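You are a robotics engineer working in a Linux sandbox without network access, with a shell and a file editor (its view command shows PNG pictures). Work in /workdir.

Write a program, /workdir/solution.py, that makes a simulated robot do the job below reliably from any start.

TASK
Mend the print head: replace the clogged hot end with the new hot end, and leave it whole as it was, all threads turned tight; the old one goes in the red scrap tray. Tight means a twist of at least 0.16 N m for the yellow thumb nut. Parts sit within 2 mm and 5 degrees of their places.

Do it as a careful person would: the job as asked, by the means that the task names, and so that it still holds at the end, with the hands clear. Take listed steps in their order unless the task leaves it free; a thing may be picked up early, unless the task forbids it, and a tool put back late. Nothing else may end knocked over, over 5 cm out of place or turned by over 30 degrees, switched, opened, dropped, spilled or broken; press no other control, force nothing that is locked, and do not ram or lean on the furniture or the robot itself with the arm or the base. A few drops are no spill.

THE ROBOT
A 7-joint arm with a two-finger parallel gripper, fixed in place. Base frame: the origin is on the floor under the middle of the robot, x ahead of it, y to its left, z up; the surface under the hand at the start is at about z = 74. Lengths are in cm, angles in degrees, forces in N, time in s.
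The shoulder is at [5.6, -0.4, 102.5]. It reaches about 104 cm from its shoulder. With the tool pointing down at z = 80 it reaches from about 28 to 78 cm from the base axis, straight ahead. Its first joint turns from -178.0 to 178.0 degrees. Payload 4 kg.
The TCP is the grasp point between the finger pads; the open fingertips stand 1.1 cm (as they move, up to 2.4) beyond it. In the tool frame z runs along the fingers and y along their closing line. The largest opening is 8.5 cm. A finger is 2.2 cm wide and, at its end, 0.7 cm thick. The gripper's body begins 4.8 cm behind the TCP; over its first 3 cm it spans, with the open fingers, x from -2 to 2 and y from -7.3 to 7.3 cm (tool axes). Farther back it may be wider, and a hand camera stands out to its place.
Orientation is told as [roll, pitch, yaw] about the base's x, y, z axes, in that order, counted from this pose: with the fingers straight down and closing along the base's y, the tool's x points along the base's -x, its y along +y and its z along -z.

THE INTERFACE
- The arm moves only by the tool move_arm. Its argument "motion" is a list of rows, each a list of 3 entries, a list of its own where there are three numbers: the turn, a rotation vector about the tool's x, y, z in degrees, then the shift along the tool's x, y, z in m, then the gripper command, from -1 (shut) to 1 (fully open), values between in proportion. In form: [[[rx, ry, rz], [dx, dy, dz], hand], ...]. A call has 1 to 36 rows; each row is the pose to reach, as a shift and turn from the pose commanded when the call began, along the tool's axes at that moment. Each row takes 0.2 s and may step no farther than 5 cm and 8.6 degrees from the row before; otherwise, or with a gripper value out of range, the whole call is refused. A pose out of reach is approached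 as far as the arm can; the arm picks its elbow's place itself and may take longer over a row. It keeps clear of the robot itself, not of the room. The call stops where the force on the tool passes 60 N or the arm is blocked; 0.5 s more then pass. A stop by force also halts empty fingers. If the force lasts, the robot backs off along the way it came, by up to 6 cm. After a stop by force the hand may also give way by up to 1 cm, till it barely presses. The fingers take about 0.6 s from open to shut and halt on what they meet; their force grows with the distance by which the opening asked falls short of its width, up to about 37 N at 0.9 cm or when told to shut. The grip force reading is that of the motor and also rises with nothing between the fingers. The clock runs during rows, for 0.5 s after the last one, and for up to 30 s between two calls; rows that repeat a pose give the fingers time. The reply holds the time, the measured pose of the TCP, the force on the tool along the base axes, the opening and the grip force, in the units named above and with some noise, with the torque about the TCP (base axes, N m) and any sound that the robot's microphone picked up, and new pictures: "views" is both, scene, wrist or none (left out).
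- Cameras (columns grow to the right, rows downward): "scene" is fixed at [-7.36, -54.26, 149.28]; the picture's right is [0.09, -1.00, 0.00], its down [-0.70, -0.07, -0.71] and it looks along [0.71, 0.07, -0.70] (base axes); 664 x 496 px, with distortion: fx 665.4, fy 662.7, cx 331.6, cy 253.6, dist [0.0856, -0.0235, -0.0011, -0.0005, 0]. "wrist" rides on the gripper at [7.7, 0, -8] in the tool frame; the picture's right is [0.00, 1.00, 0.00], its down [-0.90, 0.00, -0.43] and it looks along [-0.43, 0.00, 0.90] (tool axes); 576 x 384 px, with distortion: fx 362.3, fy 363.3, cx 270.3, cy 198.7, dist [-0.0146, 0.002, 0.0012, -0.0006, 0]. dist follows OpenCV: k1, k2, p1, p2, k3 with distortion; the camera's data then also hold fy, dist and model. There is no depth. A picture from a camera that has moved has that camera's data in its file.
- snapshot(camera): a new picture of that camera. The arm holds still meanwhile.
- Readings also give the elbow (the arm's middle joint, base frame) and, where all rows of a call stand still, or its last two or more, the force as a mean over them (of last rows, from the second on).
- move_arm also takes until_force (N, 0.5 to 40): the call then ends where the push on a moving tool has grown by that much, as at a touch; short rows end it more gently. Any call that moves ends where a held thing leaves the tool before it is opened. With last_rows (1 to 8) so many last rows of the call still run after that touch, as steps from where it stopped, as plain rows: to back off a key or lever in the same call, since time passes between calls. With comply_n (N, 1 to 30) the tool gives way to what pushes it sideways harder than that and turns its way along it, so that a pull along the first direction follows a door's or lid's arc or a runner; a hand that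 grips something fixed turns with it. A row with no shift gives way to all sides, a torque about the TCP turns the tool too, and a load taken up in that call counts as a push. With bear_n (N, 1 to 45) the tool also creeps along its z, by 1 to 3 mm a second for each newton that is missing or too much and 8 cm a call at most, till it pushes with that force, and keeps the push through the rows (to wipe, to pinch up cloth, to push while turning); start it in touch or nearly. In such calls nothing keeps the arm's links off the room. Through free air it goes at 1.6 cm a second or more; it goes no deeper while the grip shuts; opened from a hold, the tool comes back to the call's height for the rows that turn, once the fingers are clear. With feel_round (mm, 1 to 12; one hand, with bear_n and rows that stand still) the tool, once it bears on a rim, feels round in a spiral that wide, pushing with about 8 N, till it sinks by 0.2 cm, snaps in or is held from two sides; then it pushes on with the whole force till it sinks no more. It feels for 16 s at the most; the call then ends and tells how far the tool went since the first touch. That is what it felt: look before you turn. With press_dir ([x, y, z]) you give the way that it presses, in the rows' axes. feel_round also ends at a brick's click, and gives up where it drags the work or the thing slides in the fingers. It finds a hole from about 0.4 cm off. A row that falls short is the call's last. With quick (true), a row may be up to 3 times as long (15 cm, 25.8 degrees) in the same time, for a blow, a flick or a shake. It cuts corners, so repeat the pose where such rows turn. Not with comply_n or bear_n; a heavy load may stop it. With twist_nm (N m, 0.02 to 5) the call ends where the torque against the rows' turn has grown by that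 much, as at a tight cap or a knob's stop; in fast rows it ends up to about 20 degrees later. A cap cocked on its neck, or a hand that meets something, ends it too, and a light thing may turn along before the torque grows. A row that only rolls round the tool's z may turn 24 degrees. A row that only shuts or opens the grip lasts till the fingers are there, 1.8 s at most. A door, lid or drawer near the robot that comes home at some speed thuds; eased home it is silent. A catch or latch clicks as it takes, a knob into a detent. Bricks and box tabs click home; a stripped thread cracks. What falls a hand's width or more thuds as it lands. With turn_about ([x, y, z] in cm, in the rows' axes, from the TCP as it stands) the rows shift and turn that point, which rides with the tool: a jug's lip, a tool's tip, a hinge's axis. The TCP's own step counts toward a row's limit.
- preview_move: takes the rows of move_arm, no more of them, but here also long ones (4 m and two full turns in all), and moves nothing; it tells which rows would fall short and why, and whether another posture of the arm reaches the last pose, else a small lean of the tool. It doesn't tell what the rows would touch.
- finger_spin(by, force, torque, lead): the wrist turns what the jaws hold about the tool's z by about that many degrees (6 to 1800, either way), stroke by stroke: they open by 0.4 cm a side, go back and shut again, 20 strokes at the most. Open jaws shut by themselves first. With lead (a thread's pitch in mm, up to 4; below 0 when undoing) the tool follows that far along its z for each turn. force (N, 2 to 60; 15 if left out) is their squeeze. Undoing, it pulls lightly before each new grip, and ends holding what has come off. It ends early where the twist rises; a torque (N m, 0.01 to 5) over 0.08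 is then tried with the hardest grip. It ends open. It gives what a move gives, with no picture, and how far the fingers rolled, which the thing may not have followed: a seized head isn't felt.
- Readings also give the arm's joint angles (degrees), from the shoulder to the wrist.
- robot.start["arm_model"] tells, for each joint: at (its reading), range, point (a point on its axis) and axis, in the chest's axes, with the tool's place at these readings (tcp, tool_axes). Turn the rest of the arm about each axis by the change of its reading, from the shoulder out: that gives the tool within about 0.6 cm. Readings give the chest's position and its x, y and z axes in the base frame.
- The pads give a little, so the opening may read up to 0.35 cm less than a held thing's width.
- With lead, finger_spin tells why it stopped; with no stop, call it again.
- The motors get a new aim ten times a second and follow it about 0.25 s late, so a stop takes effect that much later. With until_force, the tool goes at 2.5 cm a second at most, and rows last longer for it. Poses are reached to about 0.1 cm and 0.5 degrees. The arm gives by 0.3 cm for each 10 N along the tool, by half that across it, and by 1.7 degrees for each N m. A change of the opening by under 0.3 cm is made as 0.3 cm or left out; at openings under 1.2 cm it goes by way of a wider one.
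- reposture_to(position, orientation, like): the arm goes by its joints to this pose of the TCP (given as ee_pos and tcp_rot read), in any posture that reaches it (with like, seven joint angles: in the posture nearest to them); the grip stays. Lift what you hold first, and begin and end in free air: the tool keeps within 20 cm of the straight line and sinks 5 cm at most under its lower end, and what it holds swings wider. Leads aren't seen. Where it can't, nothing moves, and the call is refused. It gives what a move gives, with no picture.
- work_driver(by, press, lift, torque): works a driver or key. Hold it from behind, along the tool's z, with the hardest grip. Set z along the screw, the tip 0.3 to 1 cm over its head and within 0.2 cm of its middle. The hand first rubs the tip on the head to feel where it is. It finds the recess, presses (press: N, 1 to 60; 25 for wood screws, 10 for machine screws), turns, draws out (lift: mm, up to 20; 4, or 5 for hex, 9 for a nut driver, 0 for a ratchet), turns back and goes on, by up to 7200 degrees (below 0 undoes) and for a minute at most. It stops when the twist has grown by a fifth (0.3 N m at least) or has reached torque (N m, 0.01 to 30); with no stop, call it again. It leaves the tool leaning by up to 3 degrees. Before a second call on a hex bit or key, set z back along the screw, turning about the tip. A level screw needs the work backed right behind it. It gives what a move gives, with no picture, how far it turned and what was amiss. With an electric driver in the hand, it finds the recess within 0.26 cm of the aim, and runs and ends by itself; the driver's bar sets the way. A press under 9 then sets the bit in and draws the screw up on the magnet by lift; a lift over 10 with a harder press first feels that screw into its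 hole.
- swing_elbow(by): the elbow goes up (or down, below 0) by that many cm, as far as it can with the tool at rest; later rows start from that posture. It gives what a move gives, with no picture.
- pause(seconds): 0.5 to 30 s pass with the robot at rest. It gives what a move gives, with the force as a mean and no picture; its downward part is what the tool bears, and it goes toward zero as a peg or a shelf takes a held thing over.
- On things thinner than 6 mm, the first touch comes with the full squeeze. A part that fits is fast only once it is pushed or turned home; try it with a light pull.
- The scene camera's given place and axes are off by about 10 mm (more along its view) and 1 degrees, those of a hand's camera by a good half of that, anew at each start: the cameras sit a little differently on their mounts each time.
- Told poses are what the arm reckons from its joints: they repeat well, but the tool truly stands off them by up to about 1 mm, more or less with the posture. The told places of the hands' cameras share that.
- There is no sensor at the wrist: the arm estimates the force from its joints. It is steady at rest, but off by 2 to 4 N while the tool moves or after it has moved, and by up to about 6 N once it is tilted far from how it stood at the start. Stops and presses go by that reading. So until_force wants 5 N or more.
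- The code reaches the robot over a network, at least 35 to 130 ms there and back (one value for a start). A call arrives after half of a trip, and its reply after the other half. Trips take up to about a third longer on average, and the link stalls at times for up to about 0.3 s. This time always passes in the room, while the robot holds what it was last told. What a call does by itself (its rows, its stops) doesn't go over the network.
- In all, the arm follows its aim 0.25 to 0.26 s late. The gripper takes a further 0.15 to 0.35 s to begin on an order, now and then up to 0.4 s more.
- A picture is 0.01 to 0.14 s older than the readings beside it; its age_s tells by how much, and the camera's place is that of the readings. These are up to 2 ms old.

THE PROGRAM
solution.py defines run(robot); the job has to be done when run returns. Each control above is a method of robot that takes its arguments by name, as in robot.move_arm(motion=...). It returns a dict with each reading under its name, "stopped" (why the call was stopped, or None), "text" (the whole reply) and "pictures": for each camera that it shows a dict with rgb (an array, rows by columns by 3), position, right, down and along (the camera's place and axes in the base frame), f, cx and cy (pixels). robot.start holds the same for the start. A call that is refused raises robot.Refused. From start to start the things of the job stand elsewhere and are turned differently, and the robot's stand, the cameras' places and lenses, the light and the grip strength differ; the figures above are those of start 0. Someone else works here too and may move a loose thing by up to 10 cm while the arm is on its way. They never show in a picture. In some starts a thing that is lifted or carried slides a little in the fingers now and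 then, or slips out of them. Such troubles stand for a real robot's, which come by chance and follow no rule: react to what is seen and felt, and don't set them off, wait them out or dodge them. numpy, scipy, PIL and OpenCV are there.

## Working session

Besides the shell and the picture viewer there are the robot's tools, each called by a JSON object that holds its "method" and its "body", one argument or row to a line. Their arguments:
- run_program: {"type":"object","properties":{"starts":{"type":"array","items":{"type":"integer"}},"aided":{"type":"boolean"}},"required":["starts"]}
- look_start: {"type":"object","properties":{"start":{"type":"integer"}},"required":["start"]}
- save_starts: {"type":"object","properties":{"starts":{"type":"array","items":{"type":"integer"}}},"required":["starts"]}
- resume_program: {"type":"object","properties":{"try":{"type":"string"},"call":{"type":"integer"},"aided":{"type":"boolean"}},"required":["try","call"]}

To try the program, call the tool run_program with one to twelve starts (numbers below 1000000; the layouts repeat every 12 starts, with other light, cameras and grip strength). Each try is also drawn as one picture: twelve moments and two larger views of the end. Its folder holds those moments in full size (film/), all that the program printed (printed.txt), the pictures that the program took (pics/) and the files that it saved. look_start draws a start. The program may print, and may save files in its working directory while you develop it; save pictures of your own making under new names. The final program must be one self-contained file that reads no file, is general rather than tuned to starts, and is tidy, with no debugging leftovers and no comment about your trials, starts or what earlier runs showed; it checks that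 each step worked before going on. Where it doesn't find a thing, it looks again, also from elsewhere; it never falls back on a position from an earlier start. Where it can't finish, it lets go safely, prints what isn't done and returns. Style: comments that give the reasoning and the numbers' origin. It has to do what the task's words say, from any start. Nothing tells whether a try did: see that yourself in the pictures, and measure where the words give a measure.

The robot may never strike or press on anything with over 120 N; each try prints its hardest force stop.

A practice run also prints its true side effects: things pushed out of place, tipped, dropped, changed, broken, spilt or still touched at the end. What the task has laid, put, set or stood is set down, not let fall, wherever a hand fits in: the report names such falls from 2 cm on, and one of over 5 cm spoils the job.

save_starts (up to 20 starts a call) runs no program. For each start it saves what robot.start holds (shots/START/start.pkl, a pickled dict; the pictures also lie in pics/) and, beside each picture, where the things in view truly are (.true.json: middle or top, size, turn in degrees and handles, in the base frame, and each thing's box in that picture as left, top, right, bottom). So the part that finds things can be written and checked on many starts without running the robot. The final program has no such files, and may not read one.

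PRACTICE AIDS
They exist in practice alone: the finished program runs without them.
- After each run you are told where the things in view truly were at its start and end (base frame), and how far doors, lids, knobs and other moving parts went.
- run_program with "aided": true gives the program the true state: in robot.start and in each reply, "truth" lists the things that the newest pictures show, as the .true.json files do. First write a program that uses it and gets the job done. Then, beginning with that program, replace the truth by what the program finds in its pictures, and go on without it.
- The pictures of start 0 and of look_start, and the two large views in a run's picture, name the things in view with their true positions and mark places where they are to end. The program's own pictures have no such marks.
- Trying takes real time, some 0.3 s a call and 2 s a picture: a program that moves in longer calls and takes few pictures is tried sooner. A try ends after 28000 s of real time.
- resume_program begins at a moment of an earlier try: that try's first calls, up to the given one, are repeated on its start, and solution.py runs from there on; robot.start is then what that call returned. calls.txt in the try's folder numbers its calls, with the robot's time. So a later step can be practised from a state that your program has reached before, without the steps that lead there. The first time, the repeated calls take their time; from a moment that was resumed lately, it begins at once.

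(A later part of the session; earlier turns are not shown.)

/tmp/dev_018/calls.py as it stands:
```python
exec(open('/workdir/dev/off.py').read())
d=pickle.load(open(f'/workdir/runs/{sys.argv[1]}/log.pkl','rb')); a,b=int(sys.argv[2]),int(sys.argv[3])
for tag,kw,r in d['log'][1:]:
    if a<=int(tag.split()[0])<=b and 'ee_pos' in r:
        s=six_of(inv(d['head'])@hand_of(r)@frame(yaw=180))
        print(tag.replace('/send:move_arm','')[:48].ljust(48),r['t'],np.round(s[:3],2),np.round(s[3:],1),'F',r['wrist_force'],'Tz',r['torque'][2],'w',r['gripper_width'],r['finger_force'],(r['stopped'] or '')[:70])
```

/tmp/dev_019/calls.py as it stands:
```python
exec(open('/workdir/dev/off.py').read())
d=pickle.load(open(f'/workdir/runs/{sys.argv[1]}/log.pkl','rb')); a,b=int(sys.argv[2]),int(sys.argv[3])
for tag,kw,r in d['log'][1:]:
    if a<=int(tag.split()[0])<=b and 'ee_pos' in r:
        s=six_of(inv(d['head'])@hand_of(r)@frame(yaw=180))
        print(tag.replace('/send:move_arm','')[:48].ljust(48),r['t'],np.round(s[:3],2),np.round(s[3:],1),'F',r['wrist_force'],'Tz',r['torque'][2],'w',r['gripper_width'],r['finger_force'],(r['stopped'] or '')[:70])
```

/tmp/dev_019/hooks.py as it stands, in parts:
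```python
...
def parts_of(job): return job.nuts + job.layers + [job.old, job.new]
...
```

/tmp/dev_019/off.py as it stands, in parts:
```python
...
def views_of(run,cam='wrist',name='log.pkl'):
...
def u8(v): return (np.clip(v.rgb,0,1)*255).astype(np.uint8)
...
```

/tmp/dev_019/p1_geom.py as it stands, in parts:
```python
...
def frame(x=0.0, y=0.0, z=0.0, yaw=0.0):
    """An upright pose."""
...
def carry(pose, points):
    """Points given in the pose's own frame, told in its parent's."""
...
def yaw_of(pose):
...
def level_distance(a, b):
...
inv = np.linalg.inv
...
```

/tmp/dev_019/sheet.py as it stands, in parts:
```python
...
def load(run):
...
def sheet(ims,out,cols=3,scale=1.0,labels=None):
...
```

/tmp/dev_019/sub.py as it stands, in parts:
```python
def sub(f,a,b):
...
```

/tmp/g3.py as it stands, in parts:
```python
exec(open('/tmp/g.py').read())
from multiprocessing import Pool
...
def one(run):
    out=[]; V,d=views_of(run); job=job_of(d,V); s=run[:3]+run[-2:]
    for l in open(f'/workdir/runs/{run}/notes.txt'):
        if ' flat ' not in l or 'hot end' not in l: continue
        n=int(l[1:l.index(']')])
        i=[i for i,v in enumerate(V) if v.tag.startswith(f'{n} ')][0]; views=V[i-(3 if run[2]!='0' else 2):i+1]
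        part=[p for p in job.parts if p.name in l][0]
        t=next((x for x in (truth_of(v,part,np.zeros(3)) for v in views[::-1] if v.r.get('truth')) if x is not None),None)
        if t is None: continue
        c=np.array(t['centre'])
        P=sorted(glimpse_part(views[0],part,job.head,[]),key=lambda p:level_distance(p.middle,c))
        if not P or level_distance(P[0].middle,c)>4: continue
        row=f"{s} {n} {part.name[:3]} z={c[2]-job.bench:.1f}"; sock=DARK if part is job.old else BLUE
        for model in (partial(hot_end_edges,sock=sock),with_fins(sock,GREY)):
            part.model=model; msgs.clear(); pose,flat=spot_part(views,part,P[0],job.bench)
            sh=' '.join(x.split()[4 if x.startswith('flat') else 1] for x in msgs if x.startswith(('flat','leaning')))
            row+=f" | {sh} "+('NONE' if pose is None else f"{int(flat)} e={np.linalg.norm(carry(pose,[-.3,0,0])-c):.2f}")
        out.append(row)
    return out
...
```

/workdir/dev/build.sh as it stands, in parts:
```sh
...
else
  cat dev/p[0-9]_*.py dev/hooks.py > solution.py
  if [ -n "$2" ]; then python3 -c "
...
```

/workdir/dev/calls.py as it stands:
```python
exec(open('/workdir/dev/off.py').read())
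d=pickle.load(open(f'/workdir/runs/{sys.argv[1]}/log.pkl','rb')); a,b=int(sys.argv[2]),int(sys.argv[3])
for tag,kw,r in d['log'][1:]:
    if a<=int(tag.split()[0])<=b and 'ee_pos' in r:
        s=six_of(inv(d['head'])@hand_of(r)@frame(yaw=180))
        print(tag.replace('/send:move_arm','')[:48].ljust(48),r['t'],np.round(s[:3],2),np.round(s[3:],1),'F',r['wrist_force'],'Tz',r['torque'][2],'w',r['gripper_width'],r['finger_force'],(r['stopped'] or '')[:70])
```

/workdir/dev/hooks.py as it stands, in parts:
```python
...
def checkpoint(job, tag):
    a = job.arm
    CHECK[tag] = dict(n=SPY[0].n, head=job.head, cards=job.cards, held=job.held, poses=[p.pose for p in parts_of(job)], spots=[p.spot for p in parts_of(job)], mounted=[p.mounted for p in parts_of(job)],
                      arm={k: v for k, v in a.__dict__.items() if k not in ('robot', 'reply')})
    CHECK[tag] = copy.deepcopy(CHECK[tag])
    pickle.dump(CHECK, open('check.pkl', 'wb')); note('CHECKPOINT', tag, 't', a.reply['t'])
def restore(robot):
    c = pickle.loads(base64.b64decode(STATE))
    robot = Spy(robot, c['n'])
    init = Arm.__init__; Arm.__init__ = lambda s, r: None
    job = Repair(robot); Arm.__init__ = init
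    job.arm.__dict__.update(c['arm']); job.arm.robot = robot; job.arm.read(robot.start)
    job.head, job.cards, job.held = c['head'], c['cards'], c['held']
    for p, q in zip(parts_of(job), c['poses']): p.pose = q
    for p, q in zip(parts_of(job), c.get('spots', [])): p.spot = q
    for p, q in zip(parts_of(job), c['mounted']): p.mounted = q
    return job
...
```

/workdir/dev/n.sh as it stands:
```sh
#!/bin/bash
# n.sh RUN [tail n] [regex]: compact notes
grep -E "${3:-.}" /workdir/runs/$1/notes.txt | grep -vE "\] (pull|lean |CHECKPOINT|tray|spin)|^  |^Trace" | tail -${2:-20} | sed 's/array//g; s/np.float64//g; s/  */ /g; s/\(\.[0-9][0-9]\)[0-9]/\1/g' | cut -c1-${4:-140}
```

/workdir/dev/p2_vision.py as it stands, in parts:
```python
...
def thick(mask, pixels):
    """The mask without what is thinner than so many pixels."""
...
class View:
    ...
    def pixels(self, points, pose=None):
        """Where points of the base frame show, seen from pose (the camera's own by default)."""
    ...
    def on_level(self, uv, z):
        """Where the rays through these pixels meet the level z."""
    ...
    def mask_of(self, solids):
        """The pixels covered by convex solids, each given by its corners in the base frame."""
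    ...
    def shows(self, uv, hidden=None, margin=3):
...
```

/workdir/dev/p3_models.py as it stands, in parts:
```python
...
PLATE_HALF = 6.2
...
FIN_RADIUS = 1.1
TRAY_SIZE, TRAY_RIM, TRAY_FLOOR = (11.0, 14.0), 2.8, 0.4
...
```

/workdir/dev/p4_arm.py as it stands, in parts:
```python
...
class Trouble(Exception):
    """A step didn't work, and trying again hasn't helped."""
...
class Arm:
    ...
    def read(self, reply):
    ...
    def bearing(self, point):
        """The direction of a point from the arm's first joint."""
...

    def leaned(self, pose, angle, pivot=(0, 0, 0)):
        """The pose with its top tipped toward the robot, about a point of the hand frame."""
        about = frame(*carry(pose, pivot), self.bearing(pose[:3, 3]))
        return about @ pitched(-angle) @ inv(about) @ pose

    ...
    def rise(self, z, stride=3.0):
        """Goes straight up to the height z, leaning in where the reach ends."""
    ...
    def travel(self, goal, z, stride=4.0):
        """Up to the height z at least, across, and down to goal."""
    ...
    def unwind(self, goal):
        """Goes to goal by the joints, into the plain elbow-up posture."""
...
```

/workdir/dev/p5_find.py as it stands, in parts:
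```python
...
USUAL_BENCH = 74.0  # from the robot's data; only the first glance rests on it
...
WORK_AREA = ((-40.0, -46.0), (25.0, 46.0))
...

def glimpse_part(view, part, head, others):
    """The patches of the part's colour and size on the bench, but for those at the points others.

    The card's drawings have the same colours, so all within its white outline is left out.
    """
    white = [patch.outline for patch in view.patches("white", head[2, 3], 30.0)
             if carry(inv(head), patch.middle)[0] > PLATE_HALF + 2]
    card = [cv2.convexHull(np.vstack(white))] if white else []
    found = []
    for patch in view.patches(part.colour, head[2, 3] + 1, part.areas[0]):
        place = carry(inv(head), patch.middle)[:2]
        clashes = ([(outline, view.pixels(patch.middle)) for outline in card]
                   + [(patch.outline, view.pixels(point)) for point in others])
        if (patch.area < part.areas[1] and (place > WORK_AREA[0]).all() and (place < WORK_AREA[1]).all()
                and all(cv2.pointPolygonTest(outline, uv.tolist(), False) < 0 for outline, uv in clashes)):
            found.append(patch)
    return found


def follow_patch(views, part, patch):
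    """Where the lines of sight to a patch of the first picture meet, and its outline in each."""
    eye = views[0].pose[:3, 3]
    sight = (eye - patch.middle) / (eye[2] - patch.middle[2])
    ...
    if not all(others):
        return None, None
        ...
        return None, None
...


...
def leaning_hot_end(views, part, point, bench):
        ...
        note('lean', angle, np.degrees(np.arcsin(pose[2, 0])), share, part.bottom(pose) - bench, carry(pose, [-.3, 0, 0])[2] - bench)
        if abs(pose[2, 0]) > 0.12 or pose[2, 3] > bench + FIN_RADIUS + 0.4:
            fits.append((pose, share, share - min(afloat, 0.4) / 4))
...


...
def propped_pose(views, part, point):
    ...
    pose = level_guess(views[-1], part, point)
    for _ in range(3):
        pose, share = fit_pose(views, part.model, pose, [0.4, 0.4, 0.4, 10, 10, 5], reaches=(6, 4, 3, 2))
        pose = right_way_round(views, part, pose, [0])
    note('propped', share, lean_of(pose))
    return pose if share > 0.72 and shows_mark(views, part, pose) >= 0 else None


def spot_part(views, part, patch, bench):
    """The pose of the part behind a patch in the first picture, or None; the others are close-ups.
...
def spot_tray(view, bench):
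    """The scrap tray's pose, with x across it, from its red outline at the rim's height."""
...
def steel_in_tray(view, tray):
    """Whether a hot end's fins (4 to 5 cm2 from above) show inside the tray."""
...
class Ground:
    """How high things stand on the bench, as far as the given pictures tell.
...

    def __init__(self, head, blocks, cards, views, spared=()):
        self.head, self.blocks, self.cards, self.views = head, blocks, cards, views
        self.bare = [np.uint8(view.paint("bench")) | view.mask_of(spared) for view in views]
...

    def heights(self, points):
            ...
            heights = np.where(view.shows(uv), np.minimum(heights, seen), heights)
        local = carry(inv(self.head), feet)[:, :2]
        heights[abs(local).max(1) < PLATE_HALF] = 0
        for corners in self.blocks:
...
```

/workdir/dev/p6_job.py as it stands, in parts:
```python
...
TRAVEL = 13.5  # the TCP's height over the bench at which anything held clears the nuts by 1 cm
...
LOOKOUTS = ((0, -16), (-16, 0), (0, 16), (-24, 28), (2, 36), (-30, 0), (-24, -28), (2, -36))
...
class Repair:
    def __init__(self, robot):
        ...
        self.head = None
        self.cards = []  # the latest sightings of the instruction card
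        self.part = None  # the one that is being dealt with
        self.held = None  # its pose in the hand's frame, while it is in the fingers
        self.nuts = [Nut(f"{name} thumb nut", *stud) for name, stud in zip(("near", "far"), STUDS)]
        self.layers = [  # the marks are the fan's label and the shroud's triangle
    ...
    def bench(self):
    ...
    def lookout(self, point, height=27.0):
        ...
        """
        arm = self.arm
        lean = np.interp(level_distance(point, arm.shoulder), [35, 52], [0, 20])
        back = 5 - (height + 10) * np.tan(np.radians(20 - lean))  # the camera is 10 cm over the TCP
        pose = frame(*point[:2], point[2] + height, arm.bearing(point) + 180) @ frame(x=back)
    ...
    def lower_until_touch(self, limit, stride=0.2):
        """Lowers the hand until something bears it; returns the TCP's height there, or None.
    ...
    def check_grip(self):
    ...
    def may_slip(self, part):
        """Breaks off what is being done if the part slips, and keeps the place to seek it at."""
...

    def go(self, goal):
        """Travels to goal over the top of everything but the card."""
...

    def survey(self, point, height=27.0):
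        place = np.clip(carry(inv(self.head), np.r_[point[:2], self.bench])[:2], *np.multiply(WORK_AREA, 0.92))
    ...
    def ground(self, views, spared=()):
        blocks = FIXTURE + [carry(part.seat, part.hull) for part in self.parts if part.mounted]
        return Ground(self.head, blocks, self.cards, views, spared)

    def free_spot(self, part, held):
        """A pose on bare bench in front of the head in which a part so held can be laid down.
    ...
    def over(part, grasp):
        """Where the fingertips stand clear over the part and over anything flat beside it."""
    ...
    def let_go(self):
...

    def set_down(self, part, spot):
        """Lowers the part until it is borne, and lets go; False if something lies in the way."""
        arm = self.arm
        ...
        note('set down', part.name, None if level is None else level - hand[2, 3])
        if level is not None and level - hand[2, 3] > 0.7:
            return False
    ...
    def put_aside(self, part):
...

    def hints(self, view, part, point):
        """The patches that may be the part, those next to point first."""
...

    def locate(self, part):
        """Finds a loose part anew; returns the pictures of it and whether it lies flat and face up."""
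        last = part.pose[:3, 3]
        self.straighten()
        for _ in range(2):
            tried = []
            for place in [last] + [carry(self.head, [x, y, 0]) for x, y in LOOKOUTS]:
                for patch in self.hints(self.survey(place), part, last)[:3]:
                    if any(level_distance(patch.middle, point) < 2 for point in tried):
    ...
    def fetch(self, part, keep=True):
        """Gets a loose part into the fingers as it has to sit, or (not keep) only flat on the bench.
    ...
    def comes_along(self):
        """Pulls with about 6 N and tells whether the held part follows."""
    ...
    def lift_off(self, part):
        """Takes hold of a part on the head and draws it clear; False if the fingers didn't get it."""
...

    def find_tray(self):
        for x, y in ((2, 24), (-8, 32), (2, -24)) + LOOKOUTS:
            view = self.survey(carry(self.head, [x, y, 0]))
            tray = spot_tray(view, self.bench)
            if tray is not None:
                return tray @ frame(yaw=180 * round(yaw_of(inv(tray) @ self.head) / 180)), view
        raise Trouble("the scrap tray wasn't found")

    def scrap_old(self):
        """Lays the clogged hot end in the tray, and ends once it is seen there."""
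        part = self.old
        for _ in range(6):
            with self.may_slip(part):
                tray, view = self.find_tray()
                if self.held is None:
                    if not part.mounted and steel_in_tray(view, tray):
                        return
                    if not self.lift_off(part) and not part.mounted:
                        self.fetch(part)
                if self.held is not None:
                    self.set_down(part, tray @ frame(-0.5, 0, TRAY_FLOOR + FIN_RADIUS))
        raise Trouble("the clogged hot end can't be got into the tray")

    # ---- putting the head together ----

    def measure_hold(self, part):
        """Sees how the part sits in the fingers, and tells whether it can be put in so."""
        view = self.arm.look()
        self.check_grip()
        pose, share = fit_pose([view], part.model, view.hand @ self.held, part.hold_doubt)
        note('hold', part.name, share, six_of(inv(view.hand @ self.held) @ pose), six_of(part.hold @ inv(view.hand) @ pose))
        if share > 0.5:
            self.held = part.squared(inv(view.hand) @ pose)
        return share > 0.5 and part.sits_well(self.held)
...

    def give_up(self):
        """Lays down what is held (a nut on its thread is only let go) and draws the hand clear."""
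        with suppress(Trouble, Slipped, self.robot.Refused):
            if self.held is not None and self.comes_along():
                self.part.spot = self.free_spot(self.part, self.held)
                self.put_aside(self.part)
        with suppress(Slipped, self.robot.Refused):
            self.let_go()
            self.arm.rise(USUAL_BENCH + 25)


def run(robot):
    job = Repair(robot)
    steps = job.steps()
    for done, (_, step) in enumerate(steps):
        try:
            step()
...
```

View /tmp/a.png

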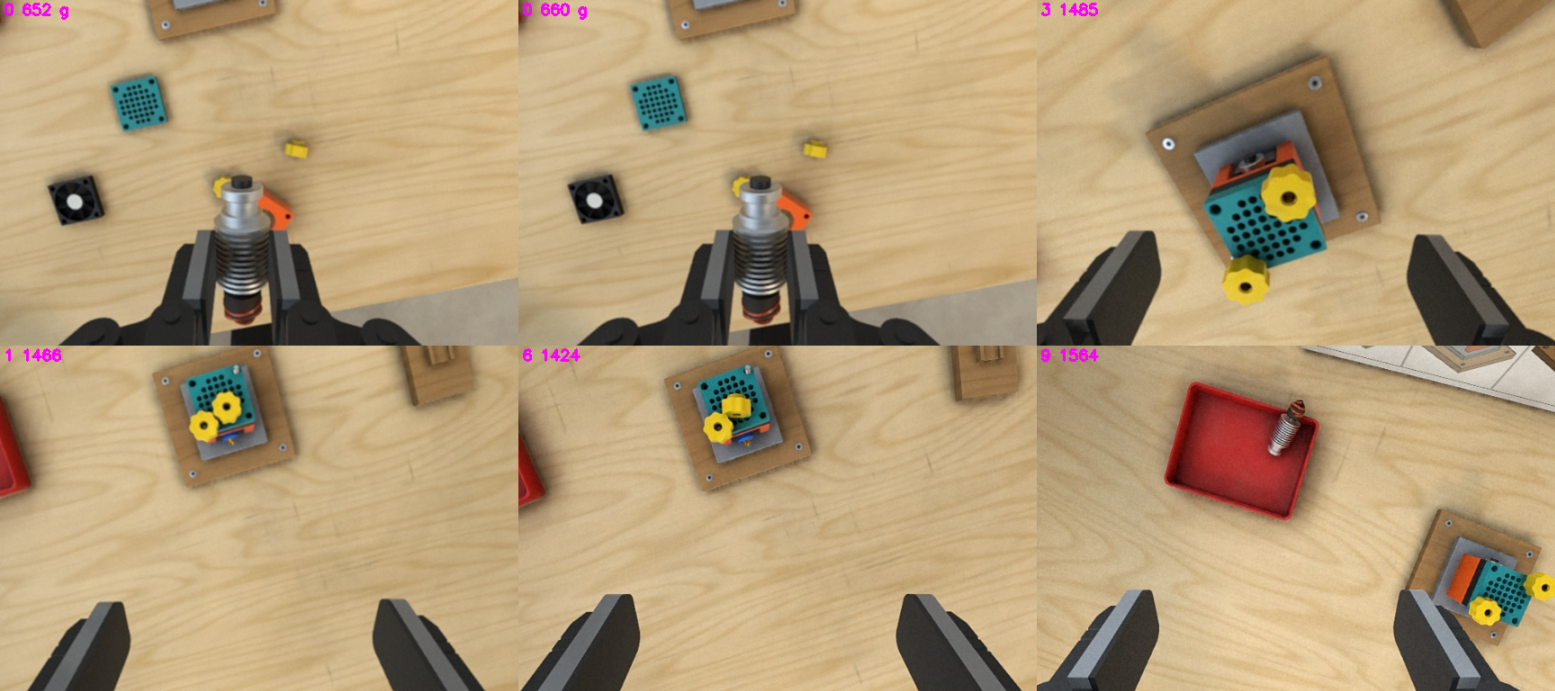

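```bash
cd /workdir; python3 dev/calls.py 022_start3 1476 1490 | sed 's/  */ /g' | cut -c1-250; python3 - <<'E'
import pickle
d=pickle.load(open('/workdir/runs/022_start3/log.pkl','rb'))
for t,kw,r in d['log'][1476:1486]: print(t.split()[0],r.get('joint angles'),r.get('elbow'))
print(d['log'][1483][2]['text'][:600])
E
dev/n.sh 022_start0 60 "^\[(58|59|60|61)" 150 | grep -v lean
```

```text
1476 put_in/on_head/look 2251.2 [ 2.18 -1.81 13.52] [ -0. -0.2 -23.1] F [-0.2, -0.7, 1.2] Tz -0.15 w 3.48 0.1 
1477 check_all/scrap_old/find_tray/survey/go/tra 2252.8 [ 2.24 -1.84 27. ] [ -1.2 -9.1 -23.4] F [-1.1, -1.8, -0.6] Tz 0.09 w 3.48 0.1 
1478 check_all/scrap_old/find_tray/survey/go/tra 2253.6 [ 2.04 -0.52 26.96] [ -1.2 -9.6 -22.4] F [-0.1, -0.5, 1.1] Tz 0.09 w 3.48 0.0 
1479 check_all/scrap_old/find_tray/survey/go/tra 2254.3 [ 1.87 0.78 27.04] [ -1.4 -10.1 -22. ] F [-0.2, -0.6, 1.1] Tz 0.03 w 3.48 0.1 
1480 check_all/scrap_old/find_tray/survey/go/tra 2255.1 [ 1.47 2.83 27.12] [ -1.3 -10.6 -20.4] F [0.4, 0.2, 1.0] Tz -0.09 w 3.48 0.1 
1481 check_all/scrap_old/find_tray/survey/go/tra 2256.9 [ 2.43 -1.8 13.68] [ -0. -0.5 -23.1] F [0.8, -0.8, 1.4] Tz -0.16 w 3.48 0.0 
1482 check_all/scrap_old/find_tray/survey/go/tra 2257.6 [ 2.07 -1.72 13.32] [ -0.4 -0.1 -23.2] F [-0.5, 0.0, 0.9] Tz -0.02 w 3.48 0.0 
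1483 check_all/scrap_old/find_tray/survey/go/tra 2259.1 [ 2.12 -1.78 13.56] [ -0. -0.2 -23.1] F [0.1, 0.1, 1.7] Tz -0.11 w 3.48 0.0 
1484 check_all/scrap_old/find_tray/survey/grip 2260.5 [ 2.09 -1.86 13.5 ] [ 0.1 -0.1 -23.2] F [-0.4, 0.0, 1.4] Tz -0.07 w 8.48 0.1 
1485 check_all/scrap_old/find_tray/survey/look 2261.2 [ 2.09 -1.86 13.5 ] [ 0.1 -0.1 -23.2] F [-0.4, -0.1, 1.4] Tz -0.11 w 8.48 0.1 
1486 check_all/scrap_old/find_tray/survey/go/tra 2262.8 [ 2.14 -1.85 27.03] [ -1.1 -9. -23.5] F [0.0, -0.3, 0.0] Tz 0.03 w 8.48 0.0 
1487 check_all/scrap_old/find_tray/survey/go/tra 2263.6 [ 2.09 -1.68 27.02] [ -1.1 -9. -23.5] F [-0.3, 0.5, 0.6] Tz 0.07 w 8.53 0.2 
1488 check_all/scrap_old/find_tray/survey/go/tra 2264.4 [ 1.37 0.3 27.07] [ -1.1 -9.5 -22.5] F [0.7, -0.3, -0.6] Tz -0.02 w 8.53 0.1 
1489 check_all/scrap_old/find_tray/survey/go/tra 2265.9 [ 1.04 1.62 26.95] [ -1.1 -9.8 -21.4] F [-0.2, -0.4, 0.6] Tz -0.12 w 8.48 0.0 
1490 check_all/scrap_old/find_tray/survey/go/tra 2268.0 [ 2.12 -1.73 13.6 ] [ -0.4 -0.2 -23.2] F [-1.3, -1.1, -0.1] Tz -0.16 w 8.53 0.0 
1476 [-61.5, 66.7, 5.1, 24.3, 175.4, -88.9, 175.5] [24.0, -34.2, 119.1]
1477 [-60.6, 54.6, 7.8, 26.6, 173.6, -89.9, 175.7] [22.41, -30.21, 126.81]
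1478 [-59.3, 52.2, 7.9, 31.7, 173.8, -86.7, 175.9] [22.5, -28.9, 128.18]
1479 [-57.9, 50.3, 8.1, 35.7, 173.9, -84.2, 175.6] [22.79, -27.8, 129.29]
1480 [-56.0, 47.7, 8.1, 40.9, 174.2, -81.1, 175.7] [22.99, -26.11, 130.71]
1481 [-61.2, 66.9, 7.2, 23.5, 173.3, -89.3, 175.9] [24.21, -34.2, 118.91]
1482 [-60.8, 66.2, 7.5, 25.6, 173.6, -88.1, 175.8] [24.29, -33.9, 119.42]
1483 [-61.1, 66.4, 7.4, 24.8, 173.2, -88.8, 176.0] [24.2, -34.0, 119.2]
1484 [-61.2, 66.5, 7.3, 24.7, 173.2, -88.8, 176.0] [24.09, -34.09, 119.2]
1485 [-61.2, 66.5, 7.3, 24.7, 173.2, -88.8, 176.0] [24.09, -34.09, 119.2]
t: 2259.1
ee_pos: [38.49, -62.16, 87.66]
tcp_rot: [0.0, 0.2, 111.9]
wrist_force: [0.1, 0.1, 1.7]
torque: [-0.01, -0.18, -0.11]
gripper_width: 3.48
finger_force: 0.0
joint angles: [-61.1, 66.4, 7.4, 24.8, 173.2, -88.8, 176.0]
elbow: [24.2, -34.0, 119.2]
joints allow a turn about the tool's z of: [360.0, 0.0]
chest position: [0.02, 0.01, 102.49]
chest axes: [[1.0, 0.0, 0.0], [0.0, 1.0, 0.0], [0.0, 0.0, 1.0]]
[586] set down clogged hot end -0.04
[600] flat clogged hot end 0.63 0.10 -0.1
[600] located clogged hot end False [-12.45 -0.06 1.81 0.01 -16.04 -0.13] 16.04
[600] grasp clogged hot end ((0.29), ([ 0., 0., 0., 0., -0., 0.]), 3.5, 16, 10) 346
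[603] spot clogged hot end (-14, -12) 0 0.0 0.0
[610] down None [ 0.04 -0.00 -0.02 -0.04 0.15 -0.04]
[619] set down clogged hot end 0.85
```

```bash
cd /workdir; python3 - <<'E'
import pickle,glob,numpy as np
for f in sorted(glob.glob('/workdir/runs/022_start*/log.pkl')):
    d=pickle.load(open(f,'rb')); L=[(t,kw,r) for t,kw,r in d['log'] if r.get('joint angles')]
    J=np.array([r['joint angles'] for _,_,r in L])
    print(f[-16:-8],'j3',J[:,2].min(),J[:,2].max(),'j5',J[:,4].min(),J[:,4].max(),'j6',J[:,5].min(),J[:,5].max(),'j7',J[:,6].min(),J[:,6].max(),'unwinds',sum('reposture' in t for t,_,_ in L))
    if 'start3/' in f:
        k=np.argmax(abs(J[:,4])>100)
        for t,kw,r in L[k-4:k+3]: print('  ',t[:70].replace('send:move_arm',''),r['joint angles'],r['tcp_rot'])
E
```

```text
2_start0 j3 -77.6 62.4 j5 -54.3 53.4 j6 15.3 101.1 j7 -141.0 107.8 unwinds 6
2_start1 j3 -63.4 63.4 j5 -54.8 56.8 j6 19.1 98.7 j7 -144.2 117.0 unwinds 10
_start11 j3 -64.0 64.0 j5 -54.9 57.0 j6 -46.8 99.3 j7 -137.8 152.2 unwinds 11
_start14 j3 -60.2 75.0 j5 -54.5 175.3 j6 -75.2 104.9 j7 -175.5 157.7 unwinds 11
_start22 j3 -64.1 75.8 j5 -52.8 58.3 j6 -45.9 99.1 j7 -151.8 138.8 unwinds 10
2_start3 j3 -59.5 91.6 j5 -53.7 176.5 j6 -100.3 98.4 j7 -175.7 176.2 unwinds 8
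   1368 put_in/fetch/put_aside/set_down/lower_until_touch/dropping/move/s [-104.9, 55.9, -11.6, 137.8, 39.4, -52.7, 20.4] [-0.1, 50.6, 134.9]
   1369 put_in/fetch/put_aside/set_down/lower_until_touch/dropping/move/s [-104.8, 55.6, -11.7, 137.8, 39.2, -52.4, 20.2] [-0.1, 50.4, 134.8]
   1370 put_in/fetch/put_aside/set_down/let_go/grip/ [-104.6, 55.2, -11.8, 137.6, 39.2, -51.4, 19.6] [-0.4, 49.9, 134.6]
   1371 put_in/fetch/put_aside/set_down/dropping/move/ [-106.3, 47.3, -14.2, 138.5, 41.5, -45.7, 14.2] [-0.3, 49.9, 134.6]
   1372 put_in/fetch/locate/survey/go/travel/rise/dropping/move/send:move [-131.4, 12.4, -41.5, 127.8, 101.4, -27.4, -63.7] [0.0, 50.2, 135.0]
   1373 put_in/fetch/locate/survey/go/travel/glide/dropping/move/send:mov [-58.5, 12.6, 15.8, 101.1, 175.1, -51.9, -175.3] [0.2, 14.9, 108.7]
   1374 put_in/fetch/locate/survey/grip/ [-58.6, 12.7, 15.7, 101.0, 175.2, -51.9, -175.4] [0.2, 14.9, 108.7]
2_start4 j3 -62.2 61.2 j5 -64.1 71.4 j6 -52.8 98.5 j7 -137.0 128.6 unwinds 9
2_start5 j3 -82.4 80.2 j5 -59.1 61.2 j6 -55.6 98.5 j7 -141.7 145.9 unwinds 19
2_start6 j3 -60.5 61.6 j5 -54.6 53.2 j6 -26.1 114.5 j7 -136.4 125.6 unwinds 10
2_start7 j3 -62.4 62.5 j5 -53.8 55.3 j6 -15.1 97.3 j7 -145.2 117.6 unwinds 10
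2_start8 j3 -77.3 83.5 j5 -58.7 59.9 j6 -59.2 100.6 j7 -136.0 147.7 unwinds 13
2_start9 j3 -81.0 65.7 j5 -56.2 60.9 j6 -37.1 99.5 j7 -150.1 133.9 unwinds 17
```

```bash
cd /workdir; cp -r dev /tmp/dev_022; python3 - <<'E'
import sys; sys.path.insert(0,'dev')
from sub import sub
# posture
sub('p4_arm.py','''    def leaned(self, pose''','''    def twisted(self):
        """Whether the elbow has strayed sideways or the wrist has flipped over."""
        angles = self.reply["joint angles"]
        return abs(angles[2]) > 20 or abs(angles[4]) > 90

    def leaned(self, pose''')
s=open('dev/p6_job.py').read()
a=s.index('    def go(self, goal):'); b=s.index('    def survey(')
s=s[:a]+'''    def travel(self, goal):
        arrived = self.arm.travel(goal, self.bench + TRAVEL, 4.0 if self.held is None else 2.5)
        self.check_grip()
        return arrived

    def straighten(self):
        """Brings the arm back into the posture of the calibration, well away from the card."""
        clear = self.head @ frame(-14, 0, TRAVEL + 4, 180)
        self.travel(clear)
        self.arm.unwind(clear)

    def go(self, goal):
        """Travels to goal over the top of everything but the card, and backs off if it is stopped.

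        A change of posture swings the hand, so with a part in it that is left until it is needed.
        """
        if self.held is None and self.arm.twisted():
            self.straighten()
        start = self.arm.aim.copy()
        if self.travel(goal):
            return
        if self.arm.twisted():
            self.straighten()
            if self.travel(goal):
                return
        self.travel(start)
        raise Trouble("the arm is stopped on its way")

'''+s[b:]
open('dev/p6_job.py','w').write(s)
sub('p6_job.py',"""        last = part.pose[:3, 3]
        self.straighten()
""","""        last = part.pose[:3, 3]
""")
sub('p6_job.py',"""        arm = self.arm
        self.straighten()
        if self.on_head""","""        arm = self.arm
        if self.on_head""")
# set down
sub('p6_job.py','''    def set_down(self, part, spot):
        """Lowers the part until it is borne, and lets go; False if something lies in the way."""''','''    def set_down(self, part, spot, early=0.7):
        """Lowers the part until it is borne, and lets go; False if that comes too early (cm).

        The thinnest thing that may lie in the way is the 0.8 cm grille.
        """''')
sub('p6_job.py',"level - hand[2, 3] > 0.7:","level - hand[2, 3] > early:")
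sub('p6_job.py',"""        for _ in range(3):
            if self.set_down(part, part.spot):
                return
""","""        for early in (0.7, 1.4, 2.0):  # on a spot that has just been seen bare, it only hangs askew
            if self.set_down(part, part.spot, early):
                return
""")
# twins
s=open('dev/p6_job.py').read()
a=s.index('    def hints(self'); b=s.index('    def locate(')
s=s[:a]+'''    def seek(self, part, point, height=27.0):
        """A picture of the place round point, and the patches that may be the part, nearest first."""
        view = self.survey(point, height)
        if isinstance(part, Nut):  # its twin is masked out, for the two may touch
            view.hidden |= view.mask_of([carry(nut.pose, 1.12 * nut.hull) for nut in self.nuts if nut is not part])
        return view, sorted(glimpse_part(view, part, self.head), key=lambda p: level_distance(p.middle, point))

    def examine(self, part, point):
        """Looks closely at what was glimpsed at point: the pictures, its pose and if it lies flat."""
        view, patches = self.seek(part, point)
        if not patches:
            return [view], None, False
        aside = frame(*patches[0].middle, self.arm.bearing(patches[0].middle))
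        height = 21.0 if level_distance(patches[0].middle, self.head[:2, 3]) < PLATE_HALF else 14.0
        views = [view] + [self.seek(part, carry(aside, [x, y, 0]), height)[0] for x, y in ((-3, 0), (1, -6), (1, 6))]
        return views, *spot_part(views, part, patches[0], self.bench)

'''+s[b:]
open('dev/p6_job.py','w').write(s)
sub('p6_job.py',"for patch in self.hints(self.survey(place), part, last)[:3]:","for patch in self.seek(part, place)[1][:3]:")
s=open('dev/p5_find.py').read()
a=s.index('def glimpse_part('); b=s.index('def follow_patch(')
s=s[:a]+'''def glimpse_part(view, part, head):
    """The patches of the part's colour and size on the bench.

    The card's drawings have the same colours, so all within its white outline is left out.
    """
    white = [patch.outline for patch in view.patches("white", head[2, 3], 30.0)
             if carry(inv(head), patch.middle)[0] > PLATE_HALF + 2]
    card = cv2.convexHull(np.vstack(white)) if white else None
    found = []
    for patch in view.patches(part.colour, head[2, 3] + 1, part.areas[0]):
        place = carry(inv(head), patch.middle)[:2]
        drawn = white and cv2.pointPolygonTest(card, view.pixels(patch.middle).tolist(), False) >= 0
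        if patch.area < part.areas[1] and not drawn and (place == np.clip(place, *WORK_AREA)).all():
            found.append(patch)
    return found


'''+s[b:]
open('dev/p5_find.py','w').write(s)
# tray
sub('p5_find.py',"pose[2, 3] > bench + FIN_RADIUS + 0.4:","pose[2, 3] > bench + FIN_RADIUS + 0.2:")
sub('p5_find.py',"""    def __init__(self, head, blocks, cards, views, spared=()):
        self.head, self.blocks, self.cards, self.views = head, blocks, cards, views""","""    def __init__(self, head, blocks, cards, tray, views, spared):
        self.head, self.blocks, self.cards, self.tray, self.views = head, blocks, cards, tray, views""")
sub('p5_find.py',"""        local = carry(inv(self.head), feet)[:, :2]
        heights[abs""","""        if self.tray is not None:
            beyond = (abs(carry(inv(self.tray), feet)[:, :2]) - np.divide(TRAY_SIZE, 2)).max(1)
            heights[beyond < 0] = TRAY_RIM
            heights[beyond < -0.5] = TRAY_FLOOR
        local = carry(inv(self.head), feet)[:, :2]
        heights[abs""")
sub('p6_job.py',"Ground(self.head, blocks, self.cards, views, spared)","Ground(self.head, blocks, self.cards, self.tray, views, spared)")
sub('p6_job.py',"""        self.cards = []  # the latest sightings of the instruction card
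""","""        self.cards = []  # the latest sightings of the instruction card
        self.tray = None
        self.scrapped = False  # whether the clogged hot end has been set down in the tray
""")
s=open('dev/p6_job.py').read()
a=s.index('    def find_tray(self'); b=s.index('    # ---- putting the head together')
s=s[:a]+'''    def find_tray(self):
        """Finds the tray anew and returns the picture of it."""
        for x, y in ((2, 24), (-8, 32), (2, -24)) + LOOKOUTS:
            view = self.survey(carry(self.head, [x, y, 0]))
            tray = spot_tray(view, self.bench)
            if tray is not None:
                self.tray = tray @ frame(yaw=180 * round(yaw_of(inv(tray) @ self.head) / 180))
                return view
        raise Trouble("the scrap tray wasn't found")

    def scrap_old(self):
        """Lays the clogged hot end in the tray, and ends once it is seen there.

        One that has slipped and fallen in may be propped on the rim, so it is laid anew if it can be.
        """
        part = self.old
        for _ in range(7):
            with self.may_slip(part):
                view = self.find_tray()
                if self.held is None and not part.mounted and steel_in_tray(view, self.tray):
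                    if self.scrapped:
                        return
                    self.scrapped = True
                    with suppress(Trouble):
                        self.fetch(part)
                elif self.held is None and not self.lift_off(part) and not part.mounted:
                    self.fetch(part)
                if self.held is not None:
                    self.scrapped = False
                    self.scrapped = self.set_down(part, self.tray @ frame(-0.5, 0, TRAY_FLOOR + FIN_RADIUS))
        raise Trouble("the clogged hot end can't be got into the tray")

'''+s[b:]
a=s.index('    def give_up(self'); b=s.index('def run(robot)')
s=s[:a]+'''    def give_up(self):
        """Lays down what is held (a nut on its thread is only let go) and draws the hand clear."""
        arm = self.arm
        with suppress(Slipped, self.robot.Refused):
            if self.held is not None and self.comes_along():
                try:
                    self.part.spot = self.free_spot(self.part, self.held)
                    self.put_aside(self.part)
                except Trouble:  # whatever lies under it is better than a fall
                    self.lower_until_touch(frame(z=self.bench - arm.aim[2, 3]) @ arm.aim, 0.4)
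        with suppress(Slipped, self.robot.Refused):
            self.let_go()
            arm.rise(USUAL_BENCH + 25)


'''+s[b:]
open('dev/p6_job.py','w').write(s)
sub('hooks.py',"dict(n=SPY[0].n, head=job.head,","dict(n=SPY[0].n, tray=job.tray, scrapped=job.scrapped, head=job.head,")
sub('hooks.py',"    for p, q in zip(parts_of(job), c['poses'])","    job.tray, job.scrapped = c.get('tray'), c.get('scrapped', False)\n    for p, q in zip(parts_of(job), c['poses'])")
E
sed -i 's/glimpse_part(views\[0\],part,job.head,\[\])/glimpse_part(views[0],part,job.head)/' /tmp/g2.py /tmp/g3.py
cat > /tmp/x.py <<'E'
exec(open('/tmp/g.py').read())
ims=[];lab=[]
def burnt(v,k=9):
    r, g, b = cv2.split(cv2.GaussianBlur(v.rgb, (0, 0), 0.8) + 0.01)
    red=(g < 0.45 * r) & (b > 0.8 * g) & (b < 0.55 * r) & (r > 0.2)
    m=((g < 0.2) | (g < 0.58 * r)) & (b < 0.26) & (r < 0.7) & (r > b) & (thick(red,3)==0)
    m=cv2.morphologyEx(np.uint8(m),cv2.MORPH_CLOSE,np.ones((5,5)))
    return thick(m,k)>0
def add(v,c,s):
    a=u8(v); m2=a.copy(); m2[burnt(v)]=(0,255,0); u=v.pixels(c)
    ims.append(np.hstack([cv2.resize(cv2.getRectSubPix(x,(150,150),tuple(map(float,u))),None,fx=1.3,fy=1.3) for x in (a,m2)])); lab.append(f'{s}')
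for s in (1,3,4,5,6,7,8,9,11,14,22):
    V,d=views_of(f'022_start{s}'); v=[v for v in V if 'find_tray' in v.tag and spot_tray(v,d['head'][2,3]) is not None][-1]
    add(v,spot_tray(v,d['head'][2,3])[:3,3],s)
V,d=views_of('020_start8'); v=[v for v in V if v.tag.startswith('472')][0]; c=v.on_level([[127,175]],75)[0]
for v in [v for v in V if int(v.tag.split()[0].replace('start','0'))>=472 and v.shows(v.pixels(c),margin=30)][:2]: add(v,c,'o8')
V,d=views_of('021_start10'); v=[v for v in V if v.tag.startswith('667')][0]; c=v.on_level([[275,165]],75)[0]
for n in ('667','669','671'): add([v for v in V if v.tag.startswith(n)][0],c,'o10')
sheet(ims,'/tmp/a.png',4,1,lab)
E
python3 /tmp/x.py; dev/build.sh
```

```text
(no output)
```

View /tmp/a.png

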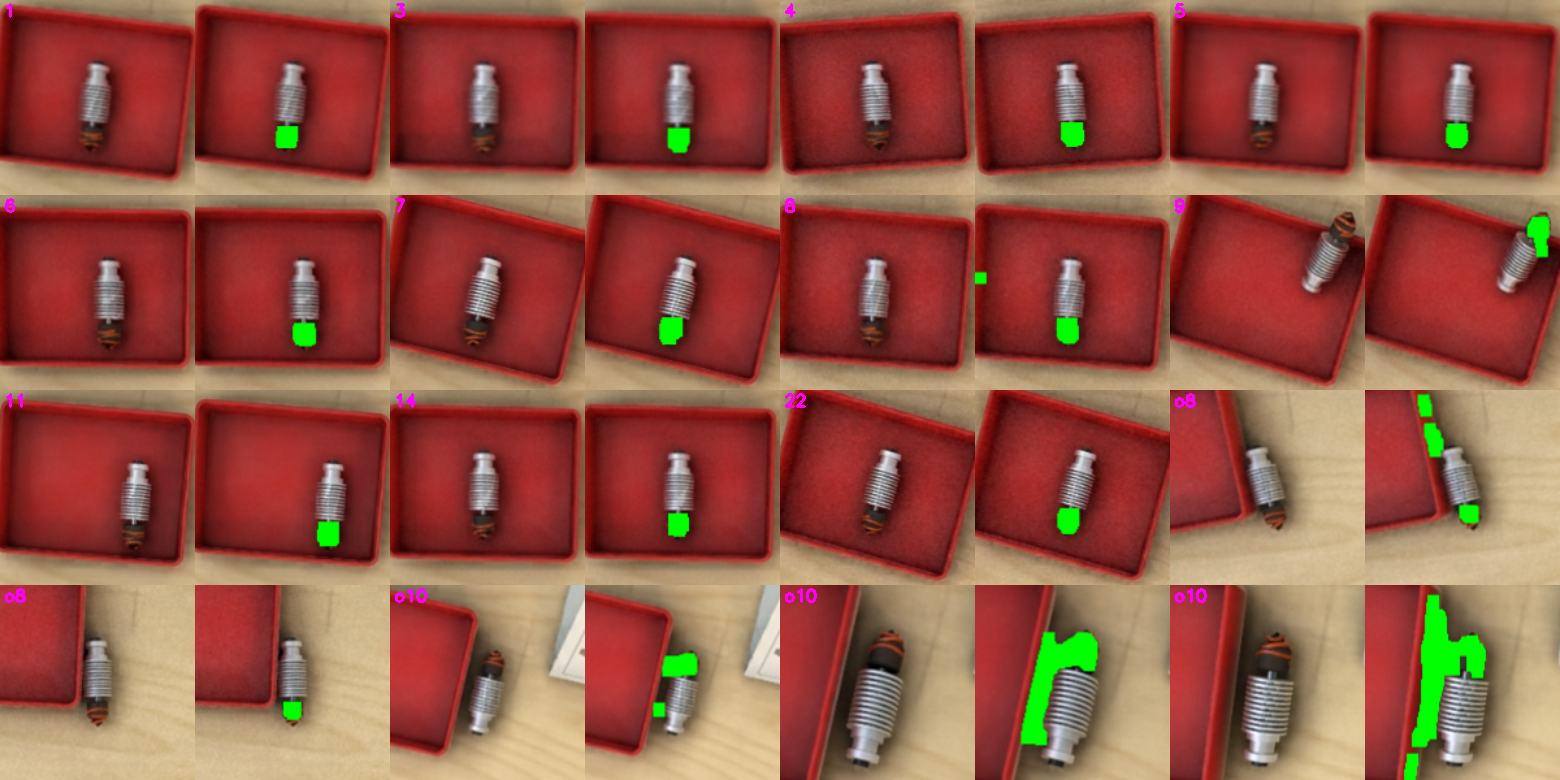

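```bash
cd /workdir; python3 - <<'E'
s=open('/tmp/x.py').read()
a=s.index("    red=("); b=s.index("def add(")
s=s[:a]+"""    m=(g < 0.64 * r) & (b < 0.78 * g) & (r > 0.25) & (v.hidden==0)
    m=cv2.morphologyEx(np.uint8(m),cv2.MORPH_CLOSE,np.ones((7,7)))
    return thick(m,6)>0
"""+s[b:]
s=s.replace("for s in (1,3,4,5,6,7,8,9,11,14,22):","for s in (1,3,5,9,11):")
s=s.replace("sheet(ims","""for r,n in (('020_start0','520'),('020_start0','526'),('020_start3','408'),('020_start2','687'),('020_start2','691'),('020_start7','585')):
    V,d=views_of(r); v=[v for v in V if v.tag.startswith(n+' ')][0]; add(v,v.on_level([[290,165]],75)[0],r[-2:])
sheet(ims""")
open('/tmp/x.py','w').write(s)
E
python3 /tmp/x.py
```

```text
(no output)
```

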